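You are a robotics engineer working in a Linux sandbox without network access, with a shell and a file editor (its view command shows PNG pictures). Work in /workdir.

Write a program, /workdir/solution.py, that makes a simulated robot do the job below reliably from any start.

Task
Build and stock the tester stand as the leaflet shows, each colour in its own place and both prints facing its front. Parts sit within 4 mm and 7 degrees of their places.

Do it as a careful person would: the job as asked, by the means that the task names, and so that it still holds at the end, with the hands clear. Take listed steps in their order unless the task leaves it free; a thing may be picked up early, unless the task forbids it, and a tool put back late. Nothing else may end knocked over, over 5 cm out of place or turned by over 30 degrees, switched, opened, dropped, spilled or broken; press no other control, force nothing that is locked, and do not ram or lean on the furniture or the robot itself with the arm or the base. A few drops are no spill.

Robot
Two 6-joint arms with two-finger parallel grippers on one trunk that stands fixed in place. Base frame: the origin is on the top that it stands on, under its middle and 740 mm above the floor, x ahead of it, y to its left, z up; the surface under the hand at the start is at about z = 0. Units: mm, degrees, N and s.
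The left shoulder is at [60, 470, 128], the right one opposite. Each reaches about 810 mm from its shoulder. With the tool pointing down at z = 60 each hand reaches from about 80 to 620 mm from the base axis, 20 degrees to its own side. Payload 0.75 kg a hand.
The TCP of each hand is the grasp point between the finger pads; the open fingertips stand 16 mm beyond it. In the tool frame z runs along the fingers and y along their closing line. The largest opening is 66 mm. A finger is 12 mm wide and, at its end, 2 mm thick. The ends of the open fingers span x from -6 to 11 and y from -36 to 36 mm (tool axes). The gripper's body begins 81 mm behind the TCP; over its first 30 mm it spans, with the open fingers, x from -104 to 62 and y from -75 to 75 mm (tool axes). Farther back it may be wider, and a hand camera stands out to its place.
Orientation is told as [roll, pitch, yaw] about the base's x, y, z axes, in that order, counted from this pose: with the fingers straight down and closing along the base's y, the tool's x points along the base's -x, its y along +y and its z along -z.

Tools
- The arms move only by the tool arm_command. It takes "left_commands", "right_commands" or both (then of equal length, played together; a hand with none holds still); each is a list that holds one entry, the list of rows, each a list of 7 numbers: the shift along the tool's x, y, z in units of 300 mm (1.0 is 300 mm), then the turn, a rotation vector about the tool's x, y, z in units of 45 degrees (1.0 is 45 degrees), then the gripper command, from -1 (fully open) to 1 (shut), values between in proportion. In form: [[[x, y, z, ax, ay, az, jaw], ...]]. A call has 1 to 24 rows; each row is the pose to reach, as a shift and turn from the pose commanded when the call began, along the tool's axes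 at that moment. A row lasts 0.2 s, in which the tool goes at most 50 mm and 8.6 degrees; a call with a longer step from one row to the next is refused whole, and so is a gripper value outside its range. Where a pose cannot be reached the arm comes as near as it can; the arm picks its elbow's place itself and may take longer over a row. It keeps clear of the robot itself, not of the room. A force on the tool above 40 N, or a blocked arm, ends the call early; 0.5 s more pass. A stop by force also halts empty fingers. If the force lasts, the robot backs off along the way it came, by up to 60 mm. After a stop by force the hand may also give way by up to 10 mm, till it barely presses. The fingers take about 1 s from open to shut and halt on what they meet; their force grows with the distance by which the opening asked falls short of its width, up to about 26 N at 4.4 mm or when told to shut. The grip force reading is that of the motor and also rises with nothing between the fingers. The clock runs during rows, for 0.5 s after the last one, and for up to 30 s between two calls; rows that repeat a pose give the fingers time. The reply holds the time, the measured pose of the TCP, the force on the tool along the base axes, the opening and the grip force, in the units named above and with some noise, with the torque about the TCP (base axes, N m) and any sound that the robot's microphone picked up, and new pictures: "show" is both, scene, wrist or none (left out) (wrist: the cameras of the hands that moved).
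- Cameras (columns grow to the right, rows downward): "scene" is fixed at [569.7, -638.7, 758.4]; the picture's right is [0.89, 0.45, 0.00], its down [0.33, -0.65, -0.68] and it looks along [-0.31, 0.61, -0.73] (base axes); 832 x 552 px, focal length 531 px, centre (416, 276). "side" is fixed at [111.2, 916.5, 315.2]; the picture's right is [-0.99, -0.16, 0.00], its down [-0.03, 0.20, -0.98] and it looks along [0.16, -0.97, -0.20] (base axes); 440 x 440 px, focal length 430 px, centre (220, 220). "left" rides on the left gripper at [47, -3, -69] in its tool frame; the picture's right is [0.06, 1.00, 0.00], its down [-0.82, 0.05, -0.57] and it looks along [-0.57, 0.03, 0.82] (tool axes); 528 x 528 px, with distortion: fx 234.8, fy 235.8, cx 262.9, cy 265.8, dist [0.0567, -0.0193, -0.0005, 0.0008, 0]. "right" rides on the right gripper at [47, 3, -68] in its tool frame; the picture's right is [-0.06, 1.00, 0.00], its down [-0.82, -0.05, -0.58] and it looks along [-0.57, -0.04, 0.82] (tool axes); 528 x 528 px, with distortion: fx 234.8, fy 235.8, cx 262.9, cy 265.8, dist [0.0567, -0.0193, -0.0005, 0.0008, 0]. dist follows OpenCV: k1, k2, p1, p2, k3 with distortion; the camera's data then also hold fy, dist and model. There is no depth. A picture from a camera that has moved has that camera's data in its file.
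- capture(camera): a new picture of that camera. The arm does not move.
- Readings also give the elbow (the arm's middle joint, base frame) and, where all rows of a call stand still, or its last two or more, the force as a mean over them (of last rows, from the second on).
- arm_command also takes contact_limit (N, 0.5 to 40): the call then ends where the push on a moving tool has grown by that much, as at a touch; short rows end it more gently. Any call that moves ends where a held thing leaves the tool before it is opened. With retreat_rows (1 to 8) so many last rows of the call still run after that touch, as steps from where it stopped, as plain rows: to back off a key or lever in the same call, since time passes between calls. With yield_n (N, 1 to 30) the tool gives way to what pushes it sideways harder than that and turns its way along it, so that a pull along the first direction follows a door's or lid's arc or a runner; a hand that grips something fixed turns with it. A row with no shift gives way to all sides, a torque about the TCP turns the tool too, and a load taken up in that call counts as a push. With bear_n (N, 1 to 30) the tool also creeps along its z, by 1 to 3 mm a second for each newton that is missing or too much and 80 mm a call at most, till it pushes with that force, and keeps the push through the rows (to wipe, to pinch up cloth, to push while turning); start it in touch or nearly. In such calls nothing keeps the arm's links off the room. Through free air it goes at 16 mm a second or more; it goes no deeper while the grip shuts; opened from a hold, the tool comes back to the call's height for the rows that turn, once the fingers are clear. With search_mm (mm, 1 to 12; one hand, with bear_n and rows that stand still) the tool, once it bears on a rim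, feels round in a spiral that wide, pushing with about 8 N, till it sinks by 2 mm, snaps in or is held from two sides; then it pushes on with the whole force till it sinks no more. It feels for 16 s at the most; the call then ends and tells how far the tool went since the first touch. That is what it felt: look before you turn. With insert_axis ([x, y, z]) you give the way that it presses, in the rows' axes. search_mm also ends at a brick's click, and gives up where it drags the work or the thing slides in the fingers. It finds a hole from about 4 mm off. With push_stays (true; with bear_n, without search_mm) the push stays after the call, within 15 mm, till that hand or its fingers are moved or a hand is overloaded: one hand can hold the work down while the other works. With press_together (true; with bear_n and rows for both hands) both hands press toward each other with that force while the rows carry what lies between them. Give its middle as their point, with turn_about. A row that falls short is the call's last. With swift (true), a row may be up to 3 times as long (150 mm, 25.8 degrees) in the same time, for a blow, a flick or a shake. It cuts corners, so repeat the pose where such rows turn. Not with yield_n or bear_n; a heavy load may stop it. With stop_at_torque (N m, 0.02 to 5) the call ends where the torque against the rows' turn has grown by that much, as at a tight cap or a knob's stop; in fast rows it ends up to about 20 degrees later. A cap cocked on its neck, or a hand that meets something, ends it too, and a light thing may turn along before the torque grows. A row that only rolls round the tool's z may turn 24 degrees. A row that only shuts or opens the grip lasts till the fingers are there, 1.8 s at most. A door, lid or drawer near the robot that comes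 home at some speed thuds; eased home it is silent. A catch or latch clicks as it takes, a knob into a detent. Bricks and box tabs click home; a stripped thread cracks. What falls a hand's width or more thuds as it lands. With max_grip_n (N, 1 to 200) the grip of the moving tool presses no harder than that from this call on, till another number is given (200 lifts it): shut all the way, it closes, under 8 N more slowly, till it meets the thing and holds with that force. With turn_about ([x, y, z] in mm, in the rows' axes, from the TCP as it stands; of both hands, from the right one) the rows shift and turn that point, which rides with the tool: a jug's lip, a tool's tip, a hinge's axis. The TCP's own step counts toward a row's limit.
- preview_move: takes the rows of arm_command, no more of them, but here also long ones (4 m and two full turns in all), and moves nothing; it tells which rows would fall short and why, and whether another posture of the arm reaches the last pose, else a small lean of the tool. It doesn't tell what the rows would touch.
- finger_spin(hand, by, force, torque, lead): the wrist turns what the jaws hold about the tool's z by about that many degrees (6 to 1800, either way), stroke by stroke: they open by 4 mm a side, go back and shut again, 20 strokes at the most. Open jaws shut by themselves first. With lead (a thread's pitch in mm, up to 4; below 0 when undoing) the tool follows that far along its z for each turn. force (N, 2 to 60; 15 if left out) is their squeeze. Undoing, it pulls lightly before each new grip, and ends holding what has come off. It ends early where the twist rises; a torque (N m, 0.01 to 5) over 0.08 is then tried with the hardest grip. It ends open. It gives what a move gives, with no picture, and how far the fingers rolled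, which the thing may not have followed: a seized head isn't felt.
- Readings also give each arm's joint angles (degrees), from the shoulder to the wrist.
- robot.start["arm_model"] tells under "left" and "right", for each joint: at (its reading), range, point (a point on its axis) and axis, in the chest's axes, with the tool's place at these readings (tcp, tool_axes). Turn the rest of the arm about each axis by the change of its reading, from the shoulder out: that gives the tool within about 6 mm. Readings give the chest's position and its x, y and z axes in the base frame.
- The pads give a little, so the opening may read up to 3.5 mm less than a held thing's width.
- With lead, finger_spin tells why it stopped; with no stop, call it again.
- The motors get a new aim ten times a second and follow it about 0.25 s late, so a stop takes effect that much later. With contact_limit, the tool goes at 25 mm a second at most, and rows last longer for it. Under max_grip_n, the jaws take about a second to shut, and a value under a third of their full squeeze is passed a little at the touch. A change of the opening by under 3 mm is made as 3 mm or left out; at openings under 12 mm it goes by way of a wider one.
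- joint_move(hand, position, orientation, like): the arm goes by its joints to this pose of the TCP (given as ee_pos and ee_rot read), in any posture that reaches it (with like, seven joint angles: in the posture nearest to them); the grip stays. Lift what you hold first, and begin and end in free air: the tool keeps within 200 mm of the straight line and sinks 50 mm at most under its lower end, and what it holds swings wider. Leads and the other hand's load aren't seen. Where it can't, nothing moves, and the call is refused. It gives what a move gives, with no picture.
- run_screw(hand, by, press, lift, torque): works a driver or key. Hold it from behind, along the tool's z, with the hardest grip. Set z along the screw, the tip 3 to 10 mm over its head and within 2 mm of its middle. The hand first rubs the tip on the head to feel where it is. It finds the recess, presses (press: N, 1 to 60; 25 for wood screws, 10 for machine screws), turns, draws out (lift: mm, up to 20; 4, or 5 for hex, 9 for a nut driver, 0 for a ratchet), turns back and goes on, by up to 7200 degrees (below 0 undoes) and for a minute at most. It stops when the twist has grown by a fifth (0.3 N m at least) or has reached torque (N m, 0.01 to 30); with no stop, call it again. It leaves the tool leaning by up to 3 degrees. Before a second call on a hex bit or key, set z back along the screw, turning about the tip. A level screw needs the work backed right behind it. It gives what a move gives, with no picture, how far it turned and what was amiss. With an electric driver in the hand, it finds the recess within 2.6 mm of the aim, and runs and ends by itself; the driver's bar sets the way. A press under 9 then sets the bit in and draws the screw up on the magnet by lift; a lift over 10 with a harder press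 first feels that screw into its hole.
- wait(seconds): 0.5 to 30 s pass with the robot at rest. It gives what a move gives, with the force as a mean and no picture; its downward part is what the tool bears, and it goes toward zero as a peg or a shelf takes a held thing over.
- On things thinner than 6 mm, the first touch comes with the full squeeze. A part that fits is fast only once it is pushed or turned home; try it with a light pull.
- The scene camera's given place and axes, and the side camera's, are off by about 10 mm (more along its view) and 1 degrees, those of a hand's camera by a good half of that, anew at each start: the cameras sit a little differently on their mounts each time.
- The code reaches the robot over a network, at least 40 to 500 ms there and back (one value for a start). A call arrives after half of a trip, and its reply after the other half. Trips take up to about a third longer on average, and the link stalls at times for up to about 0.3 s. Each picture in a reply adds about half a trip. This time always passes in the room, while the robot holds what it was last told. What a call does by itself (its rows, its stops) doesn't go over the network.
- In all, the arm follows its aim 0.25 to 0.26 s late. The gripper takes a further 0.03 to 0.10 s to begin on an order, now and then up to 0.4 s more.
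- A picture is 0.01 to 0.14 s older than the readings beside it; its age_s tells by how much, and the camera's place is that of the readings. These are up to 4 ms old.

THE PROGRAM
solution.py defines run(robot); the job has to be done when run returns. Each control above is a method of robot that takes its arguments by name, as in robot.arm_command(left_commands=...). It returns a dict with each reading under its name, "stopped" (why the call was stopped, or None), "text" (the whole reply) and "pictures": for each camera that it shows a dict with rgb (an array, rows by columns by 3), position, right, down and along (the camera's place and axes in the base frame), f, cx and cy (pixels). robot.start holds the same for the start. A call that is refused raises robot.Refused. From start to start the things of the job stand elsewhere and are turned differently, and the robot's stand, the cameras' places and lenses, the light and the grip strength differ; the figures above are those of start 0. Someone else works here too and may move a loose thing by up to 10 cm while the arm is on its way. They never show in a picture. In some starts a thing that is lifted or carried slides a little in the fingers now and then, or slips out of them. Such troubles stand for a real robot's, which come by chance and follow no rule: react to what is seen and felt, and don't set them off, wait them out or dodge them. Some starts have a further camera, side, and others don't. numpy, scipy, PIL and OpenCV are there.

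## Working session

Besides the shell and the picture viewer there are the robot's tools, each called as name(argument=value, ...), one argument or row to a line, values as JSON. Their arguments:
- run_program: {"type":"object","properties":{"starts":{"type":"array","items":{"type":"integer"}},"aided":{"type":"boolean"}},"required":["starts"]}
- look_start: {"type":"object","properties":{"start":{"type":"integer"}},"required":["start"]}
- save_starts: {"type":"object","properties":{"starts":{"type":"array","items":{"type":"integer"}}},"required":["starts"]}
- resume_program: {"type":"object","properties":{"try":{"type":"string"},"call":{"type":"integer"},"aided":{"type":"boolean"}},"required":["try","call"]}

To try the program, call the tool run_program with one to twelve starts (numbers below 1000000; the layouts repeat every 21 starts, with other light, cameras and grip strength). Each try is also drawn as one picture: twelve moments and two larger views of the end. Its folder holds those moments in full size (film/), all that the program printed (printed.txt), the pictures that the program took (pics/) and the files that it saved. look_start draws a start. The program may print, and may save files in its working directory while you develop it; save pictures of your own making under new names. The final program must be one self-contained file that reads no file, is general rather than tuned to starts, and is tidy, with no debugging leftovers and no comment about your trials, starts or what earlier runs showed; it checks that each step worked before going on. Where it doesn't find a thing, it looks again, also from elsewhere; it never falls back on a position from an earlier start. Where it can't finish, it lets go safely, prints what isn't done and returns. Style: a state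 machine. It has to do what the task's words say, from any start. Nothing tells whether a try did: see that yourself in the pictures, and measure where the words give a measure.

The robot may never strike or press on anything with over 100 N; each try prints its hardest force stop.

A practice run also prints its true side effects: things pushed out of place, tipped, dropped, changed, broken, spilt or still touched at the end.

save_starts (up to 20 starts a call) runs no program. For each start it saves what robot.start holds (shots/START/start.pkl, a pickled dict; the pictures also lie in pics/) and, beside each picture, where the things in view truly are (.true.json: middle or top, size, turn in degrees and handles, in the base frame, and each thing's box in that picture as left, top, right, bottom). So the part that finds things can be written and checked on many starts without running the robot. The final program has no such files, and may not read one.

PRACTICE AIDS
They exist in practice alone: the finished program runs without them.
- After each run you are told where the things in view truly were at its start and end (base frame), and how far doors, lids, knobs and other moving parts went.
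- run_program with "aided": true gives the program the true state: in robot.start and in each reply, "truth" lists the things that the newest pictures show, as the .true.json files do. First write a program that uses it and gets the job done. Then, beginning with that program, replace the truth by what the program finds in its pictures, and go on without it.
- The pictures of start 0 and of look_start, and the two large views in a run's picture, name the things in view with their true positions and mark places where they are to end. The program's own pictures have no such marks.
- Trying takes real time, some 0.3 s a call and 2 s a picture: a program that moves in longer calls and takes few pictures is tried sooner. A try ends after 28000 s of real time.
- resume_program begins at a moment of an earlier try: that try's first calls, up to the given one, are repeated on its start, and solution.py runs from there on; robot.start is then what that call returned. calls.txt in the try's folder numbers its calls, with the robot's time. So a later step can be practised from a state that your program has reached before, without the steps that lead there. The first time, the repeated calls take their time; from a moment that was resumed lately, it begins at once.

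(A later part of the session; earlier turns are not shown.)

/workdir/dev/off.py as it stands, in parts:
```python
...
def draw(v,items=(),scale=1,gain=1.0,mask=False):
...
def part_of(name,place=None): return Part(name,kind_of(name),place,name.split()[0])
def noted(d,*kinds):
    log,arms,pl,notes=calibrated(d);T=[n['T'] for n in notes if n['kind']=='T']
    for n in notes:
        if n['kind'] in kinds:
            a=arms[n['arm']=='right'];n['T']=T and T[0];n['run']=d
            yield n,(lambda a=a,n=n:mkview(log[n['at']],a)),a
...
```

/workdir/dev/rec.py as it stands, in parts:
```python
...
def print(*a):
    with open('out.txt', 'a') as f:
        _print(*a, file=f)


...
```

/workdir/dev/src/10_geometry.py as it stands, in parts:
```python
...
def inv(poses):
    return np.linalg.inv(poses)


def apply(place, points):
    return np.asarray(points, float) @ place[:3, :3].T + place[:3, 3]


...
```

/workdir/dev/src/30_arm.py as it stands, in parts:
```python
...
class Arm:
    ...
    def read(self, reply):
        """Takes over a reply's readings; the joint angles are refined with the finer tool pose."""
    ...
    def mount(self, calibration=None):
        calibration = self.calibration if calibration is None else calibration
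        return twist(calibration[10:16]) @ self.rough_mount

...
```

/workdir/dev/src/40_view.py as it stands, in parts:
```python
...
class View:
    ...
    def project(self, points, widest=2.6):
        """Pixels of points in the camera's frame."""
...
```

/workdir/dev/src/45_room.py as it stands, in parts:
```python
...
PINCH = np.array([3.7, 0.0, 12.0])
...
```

```bash
cd /workdir && for s in 018_start3 018_start6 019_start23 019_start9 019_start10 019_start14 019_start16 019_start18 019_start19; do echo "#### $s"; sed -n '/== header/,$p' runs/$s/out.txt | cut -c1-260 | head -44 | grep -v '^ pre' | awk '/== front/{f=1} !f||/sink|==|hand/{print}' | head -24; done
```

```text
#### 018_start3
== header card left cost 0.1 tilt 0 [  0.   0. 115.] seat call 437
 grasp gap 3.1 [ 1.37 -0.2   0.03]
 hand [ 2.79  0.43  0.03  0.12 -1.12  0.24] 0.46 105 gap 3.1
 plinth [ 0.53 -0.4  -0.68  0.64 -0.3  -0.24] 0.70 262
 plinth [-0.22  0.23 -0.47  0.74 -0.37  0.08] 0.70 245
 hover 9 calls [ 1.05 -0.34 24.43 -0.47 -0.54 -0.04] mouth [0. 0.]
 sink 13.9(2.2,1.7) 5.9(2.3,1.5) -0.3(3.4,1.0)
 plinth [ 0.    0.09  0.01  0.73 -0.21 -0.08] 0.71 310
 seated [ 0.19  1.52  0.38 -0.39 -0.81  0.1 ] 0.54 158
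== front strip left cost 1.5 tilt 10 [-34.   0.  22.] seat call 464
 hand [-0.36  0.04 -4.01 -0.55  0.36  0.21] 0.53 106 gap 2.9
 sink 3.8(0.5,0.4) -3.3(2.0,-0.1)
#### 018_start6
== header card left cost 2.1 tilt 30 [  0.   0. 115.] seat call 410
 grasp gap 3.1 [ 0.91  0.61 -0.06]
 hand [-0.2   0.11  0.68  0.08  0.1   0.09] 0.69 56 gap 3.1
 plinth [-1.25  0.36  0.63 -0.04 -0.02  0.1 ] 0.76 157
 plinth [ 0.13  0.26  0.67  0.07 -0.25  0.18] 0.79 137
 hover 9 calls [ 1.05  0.37 23.45  0.35 -0.46 -0.23] mouth [ 0. -0.]
 sink 11.1(0.1,-1.1) 3.4(0.8,-0.6) -0.3(1.2,0.1)
 plinth [ 0.35 -0.97 -0.33 -0.02 -0.17 -0.12] 0.76 238
 seated [-0.07 -0.21  0.12 -0.1   0.21 -0.1 ] 0.80 111
== front strip left cost 1.4 tilt 0 [-34.   0.  22.] seat call 437
 hand [ 0.01 -0.11  0.11  0.08 -0.12 -0.04] 0.56 72 gap 2.9
 sink 5.4(-0.2,0.1) -0.8(0.4,0.1)
#### 019_start23
== header card left cost 0.1 tilt 0 [  0.   0. 115.] seat call 417
 grasp gap 3.0 [1.66 0.53 0.15]
 hand [ 1.7   0.83 -1.78  0.21 -0.73  0.25] 0.58 111 gap 3.0
 plinth [-1.48  0.87  0.03 -1.22  0.4  -0.36] 0.61 280
 plinth [ 0.11  0.06 -0.07 -1.21  0.4   0.16] 0.62 250
 hover 12 calls [ 1.12  0.66 24.65  0.6  -0.6  -0.14] mouth [0. 0.]
 sink 9.2(1.2,-1.4) 1.4(1.5,0.3) 1.3(2.1,1.0)
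 plinth [-1.2   0.27  0.67 -1.03 -0.5   0.06] 0.73 194
 seated [ 0.78 -1.24 -1.92 -1.14  1.75  0.09] 0.58 115
== front strip left cost 1.4 tilt 0 [34.  0. 22.] seat call 447
 hand [ 0.05 -0.02 -7.54 -0.62 -0.13  0.07] 0.63 61 gap 3.0
 sink 2.8(-0.8,0.1) -3.4(1.2,-0.2) -7.7(1.3,0.1) -8.0(2.0,0.5)
#### 019_start9
== header card left cost 0.1 tilt 0 [  0.   0. 115.] seat call 393
 grasp gap 2.9 [ 0.47  0.04 -0.03]
 hand [-0.2  -0.44 -0.33 -0.38  0.02  0.11] 0.43 57 gap 2.9
 plinth [-0.1   0.94 -0.41  1.    0.5  -0.54] 0.65 261
 plinth [-0.02  0.29  0.44  1.13  0.42  0.03] 0.65 253
 hover 5 calls [ 0.44 -2.29 22.56 -1.36 -0.07 -0.04] mouth [ 0. -0.]
 sink 13.1(-0.5,0.8) 8.9(-3.8,-1.3) 5.4(-4.5,-2.9) 5.3(-4.5,-5.6) 5.4(-3.9,-6.7) 5.4(-3.6,-5.7) 5.0(-3.7,-8.2) 5.0(-3.3,-7.8)
 plinth [ 0.38 -0.52 -0.1   0.71 -0.06  0.05] 0.67 238
 seated [ 0.18 -0.01  3.95  1.07  0.13  2.22] 0.33 97
 plinth [ 0.05  0.95 -0.28  0.25 -0.02 -0.31] 0.66 119
 seated [ 1.21 -0.48 -4.25  1.4  -0.47  0.99] 0.43 122
== front strip left cost 1.4 tilt 0 [34.  0. 22.] seat call 425
 hand [ 0.64  0.25 -4.57 -0.21  0.01  0.08] 0.50 73 gap 2.8
 sink 3.5(0.2,1.1) -5.0(0.0,-0.0) -5.2(0.0,-0.4)
#### 019_start10
== header card left cost 0.1 tilt 10 [  0.   0. 115.] seat call 415
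 grasp gap 2.9 [ 0.04 -0.45 -0.22]
 hand [ 1.49 -0.46 -1.51 -0.2  -0.61  0.06] 0.60 97 gap 2.9
 plinth [-3.02  0.76  0.16 -1.43  0.28 -0.05] 0.61 248
 plinth [ 0.26 -0.62 -0.44 -1.5  -0.08  0.15] 0.63 221
 hover 12 calls [ 1.12  0.21 23.32  0.61 -0.55 -0.04] mouth [ 0. -0.]
 sink 9.8(1.4,-1.1) 2.9(1.4,-0.3) 2.7(2.9,1.6) 2.8(4.5,1.8) 2.7(4.7,2.8) 2.5(4.9,2.0) 2.5(5.4,3.1)
 plinth [ 0.43  0.24 -0.25 -1.38 -0.5  -0.01] 0.72 208
 seated [ 1.02  0.49  1.6  -0.3   0.43 -0.36] 0.60 176
== front strip left cost 1.4 tilt 10 [34.  0. 22.] seat call 452
 hand [ 0.14 -0.47 -8.93 -0.85 -0.3   0.02] 0.62 52 gap 2.8
 sink 3.6(-2.0,-0.8) -1.6(0.7,-0.1) -4.4(0.9,-0.3) -7.8(1.6,-0.3) -8.6(2.8,0.3)
#### 019_start14
== header card left cost 0.1 tilt 0 [  0.   0. 115.] seat call 457
 grasp gap 3.0 [ 0.58  1.73 -0.13]
 hand [-0.43 -0.09 -5.63 -0.09  0.2  -0.02] 0.64 56 gap 3.0
 plinth [-0.35 -0.12 -0.16  0.4   0.07 -0.47] 0.76 289
 plinth [ 0.29 -0.41 -0.76  0.1   0.41 -0.25] 0.77 249
 hover 7 calls [-0.15  1.85 21.73  0.85  0.17 -0.02] mouth [0. 0.]
 sink 8.8(0.1,0.5) -0.5(0.1,-0.5) -3.2(-0.7,1.0) -4.1(-1.5,1.7)
 plinth [ 1.08 -0.22  0.   -0.59  0.03  0.31] 0.73 298
 seated [-0.32 -0.39  0.41  0.23 -0.51 -0.11] 0.79 124
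== front strip left cost 1.4 tilt 0 [-34.   0.  22.] seat call 485
 hand [-0.04  0.09 -7.51 -0.02  0.1   0.1 ] 0.64 39 gap 2.6
 sink 4.1(1.3,-2.5) -2.9(-0.4,-0.1) -7.4(-0.5,-0.2) -7.5(-0.5,0.2)
#### 019_start16
== header card left cost 0.1 tilt 10 [  0.   0. 115.] seat call 394
 grasp gap 3.1 [ 0.76 -0.38 -0.03]
 hand [ 1.49  1.05 -1.85  0.46 -0.62  0.12] 0.63 86 gap 3.1
 plinth [-0.13 -0.33 -0.29  0.49 -0.44  0.08] 0.72 244
 plinth [-0.25  0.33 -0.31  0.53 -0.41  0.04] 0.73 228
 hover 7 calls [ 1.46  1.05 22.61  0.3  -0.56  0.1 ] mouth [-0. -0.]
 sink 15.0(0.7,-0.5) 15.0(1.7,0.3) 12.0(1.6,0.3) 7.8(3.1,1.7) 7.8(4.2,2.1) 7.9(4.6,1.8) 7.8(5.6,1.7) 7.7(5.8,2.2) 7.6(6.6,1.6)
 plinth [ 0.23  0.12 -0.2   0.45 -0.47 -0.01] 0.71 218
 seated [-0.83  1.   -0.59 -0.55  1.05 -0.01] 0.19 89
 plinth [ 1.06 -0.56 -0.18  0.02 -0.4  -0.2 ] 0.72 31
 seated [-1.93  0.55  4.6   2.05  4.05  8.17] 0.34 87
 plinth [ 0.91 -0.02 -0.05  0.05  0.23 -0.11] 0.68 119
 seated [-0.75 -2.87  9.2  -1.85 -0.22  0.04] 0.40 115
verify: the header card is not to be seen in its seat
search: the header card is not to be found
  cpu search 11
search: the header card is not to be found
  cpu search 13
search: the header card is not to be found
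  cpu search 11
search: the header card is not to be found
  cpu search 11
search: the header card is not to be found
  cpu search 12
#### 019_start18
== header card left cost 0.1 tilt 0 [  0.   0. 115.] seat call 388
 grasp gap 3.0 [-0.16  1.65 -0.13]
 hand [-0.73  0.17 -4.94  0.15  0.35  0.04] 0.76 57 gap 3.0
 plinth [-1.51 -0.55 -0.15 -1.07  0.11 -0.08] 0.71 290
 plinth [ 0.1  -0.05 -0.46 -0.94  0.1  -0.06] 0.70 274
 hover 5 calls [ 1.06  0.53 24.53  0.4  -0.7  -0.03] mouth [0. 0.]
 sink 11.4(-1.0,-0.7) 0.8(0.4,0.2) -2.5(0.5,0.7) -2.7(1.6,1.1)
 plinth [ 0.86  0.57  0.48 -0.34  0.06  0.54] 0.61 178
 seated [ 0.12  0.21  0.04 -0.89  0.04 -1.  ] 0.65 112
== front strip left cost 1.4 tilt 0 [34.  0. 22.] seat call 412
 hand [  0.05  -0.17 -10.39   0.01  -0.1    0.01] 0.75 39 gap 2.6
 sink 4.4(-1.0,0.3) -3.1(0.4,0.2) -7.5(0.1,-0.0) -10.5(-0.2,0.1) -11.0(0.1,0.3)
#### 019_start19
== header card left cost 0.1 tilt 0 [  0.   0. 115.] seat call 432
 grasp gap 2.9 [0.08 0.01 0.13]
 hand [-0.56 -0.09 -0.56 -0.1   0.2   0.11] 0.91 48 gap 2.9
 plinth [-0.21  0.54  0.19 -0.02 -0.07 -0.11] 0.67 237
 plinth [ 0.09 -0.1   0.02  0.06 -0.11 -0.01] 0.72 204
 hover 11 calls [-1.64 -0.2  23.35 -0.3   1.1   0.23] mouth [-0.  0.]
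 sink 16.4(-2.5,-0.1) 15.7(-3.2,-0.5) 13.9(-2.4,-1.0) 13.0(-3.2,-1.1) 12.1(-3.2,-0.1) 9.1(-4.7,-1.0) 8.9(-4.9,-1.0) 8.5(-5.2,-1.4) 8.6(-6.3,-1.9) 8.8(-7.3,-1.4) 8.6(-8.0,-1.8)
insert: the header card has stopped 9 mm above its seat
 hand [-9.52  0.22 -0.27  0.12  4.57  0.01] 0.93 54 gap 2.9
 plinth [-0.04  0.14  0.42 -0.07 -0.    0.07] 0.68 239
 plinth [-0.31  0.04  0.36 -0.03  0.06 -0.01] 0.69 222
 hover 7 calls [-2.2  -0.71 23.29 -0.37  1.13 -0.02] mouth [ 0. -0.]
 sink 9.8(1.3,0.3) 1.2(0.1,0.2) 0.3(-0.1,-0.6)
 plinth [ 1.09 -0.22 -0.1   0.33 -0.14  0.19] 0.65 275
 seated [ 0.13  0.37  0.26  0.45  0.74 -0.17] 0.43 147
== front strip left cost 1.4 tilt 0 [-34.   0.  22.] seat call 484
 hand [ 0.02  0.09 -0.48 -0.2  -0.03  0.13] 0.92 28 gap 2.8
 sink 2.9(1.3,0.3) 0.3(-0.3,-0.1) 0.2(-0.3,-0.2)
```

View /workdir/runs/019_start9/film.png

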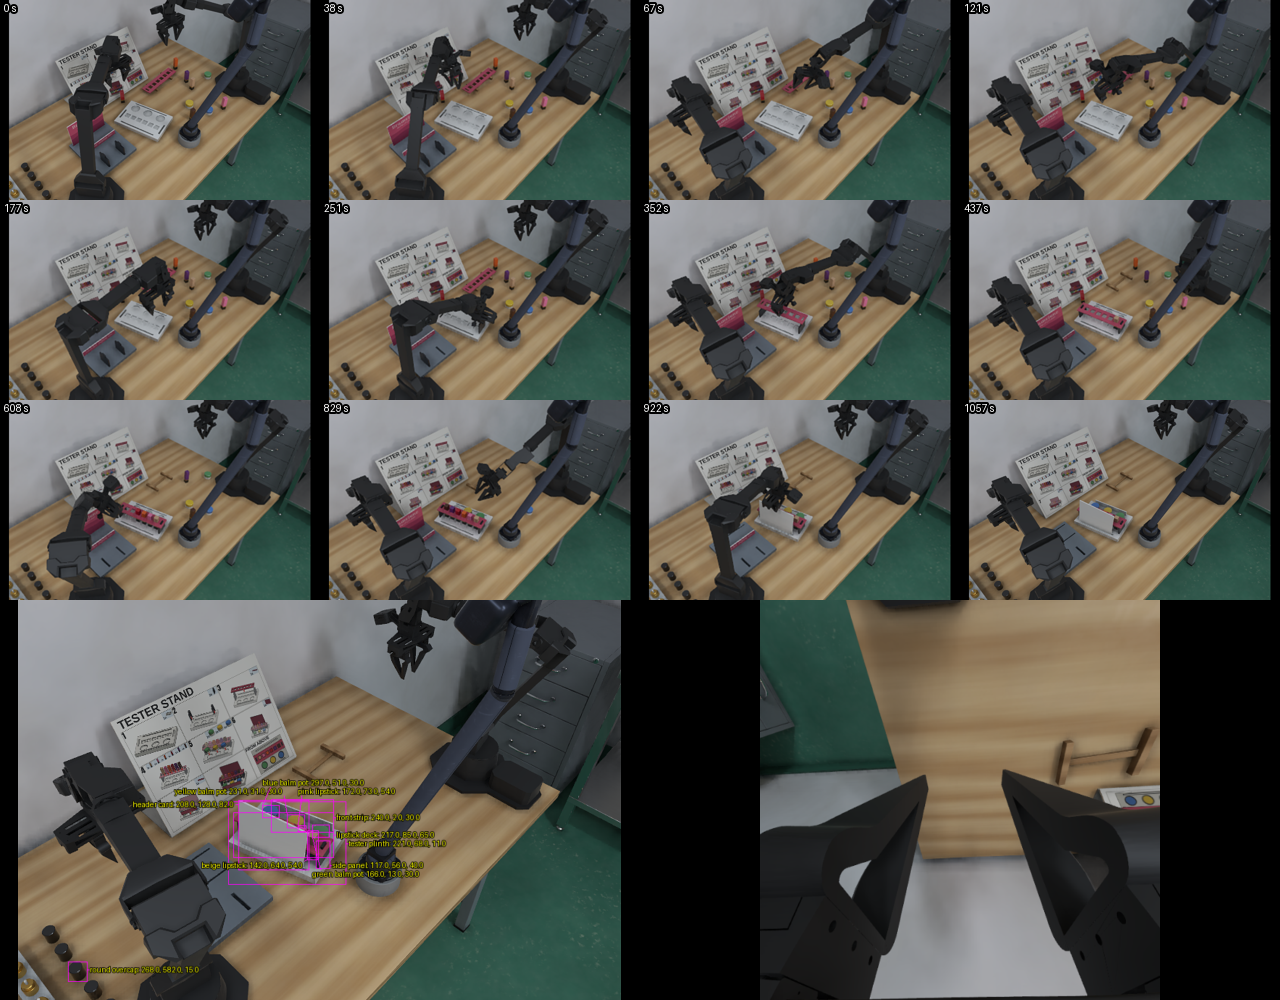

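```bash
cd /workdir && cat dev/mont.py && cat > dev/t_x.py <<'E'
exec(open('/workdir/dev/off.py').read())
ims=[]
for d in ['019_start23','019_start9','019_start14','019_start16','019_start18','019_start19']:
  for n,v,a in noted('runs/'+d,'over'):
    if 'header' in n['name'] or 'strip' in n['name']:
        v=v();p=part_of(n['name'])
        im=draw(v,[],1);im2=draw(v,[(p.edges,inv(n['grip']),a.mount())],1)
        c=int(v.project(apply(inv(a.mount()),PINCH))[0])
        ims.append(np.hstack([im[:,c-45:c+45],im2[:,c-45:c+45]]));print(d,n['name'],a.mount()[:3,3])
ims=ims[:12]
cv2.imwrite('v/a.png',cv2.resize(np.vstack([np.hstack(ims[0::2]),np.hstack(ims[1::2])]),None,fx=1.3,fy=1.3,interpolation=cv2.INTER_CUBIC))
E
python3 dev/t_x.py
```

```text
import sys,cv2,numpy as np
def mont(ims,cols,out,scale=1):
    h=max(i.shape[0] for i in ims);w=max(i.shape[1] for i in ims)
    ims=[np.pad(i,((0,h-i.shape[0]),(0,w-i.shape[1]),(0,0))) for i in ims]
    while len(ims)%cols: ims.append(np.zeros_like(ims[0]))
    m=np.vstack([np.hstack(ims[i:i+cols]) for i in range(0,len(ims),cols)])
    if scale!=1: m=cv2.resize(m,None,fx=scale,fy=scale,interpolation=cv2.INTER_CUBIC if scale>1 else cv2.INTER_AREA)
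    cv2.imwrite(out,m)
if __name__=='__main__':
    cols=int(sys.argv[1]);sc=float(sys.argv[2])
    ims=[]
    for f in sys.argv[3:]:
        im=cv2.imread(f); cv2.putText(im,f.split('/')[-1][:-4],(3,14),0,0.5,(0,255,255),1); ims.append(im)
    mont(ims,cols,'/workdir/v/a.png',sc)
019_start23 header card [ 50.92  -4.5  -72.61]
019_start23 front strip [ 50.92  -4.5  -72.61]
019_start9 header card [ 45.63   0.15 -74.91]
019_start9 front strip [ 45.63   0.15 -74.91]
019_start14 header card [ 46.4   -0.65 -65.54]
019_start14 front strip [ 46.4   -0.65 -65.54]
019_start16 header card [ 45.44  -5.79 -69.35]
019_start18 header card [ 47.91  -1.49 -74.  ]
019_start18 front strip [ 47.91  -1.49 -74.  ]
019_start19 header card [ 47.55 -10.92 -72.34]
019_start19 header card [ 47.55 -10.92 -72.34]
019_start19 front strip [ 47.55 -10.92 -72.34]
```

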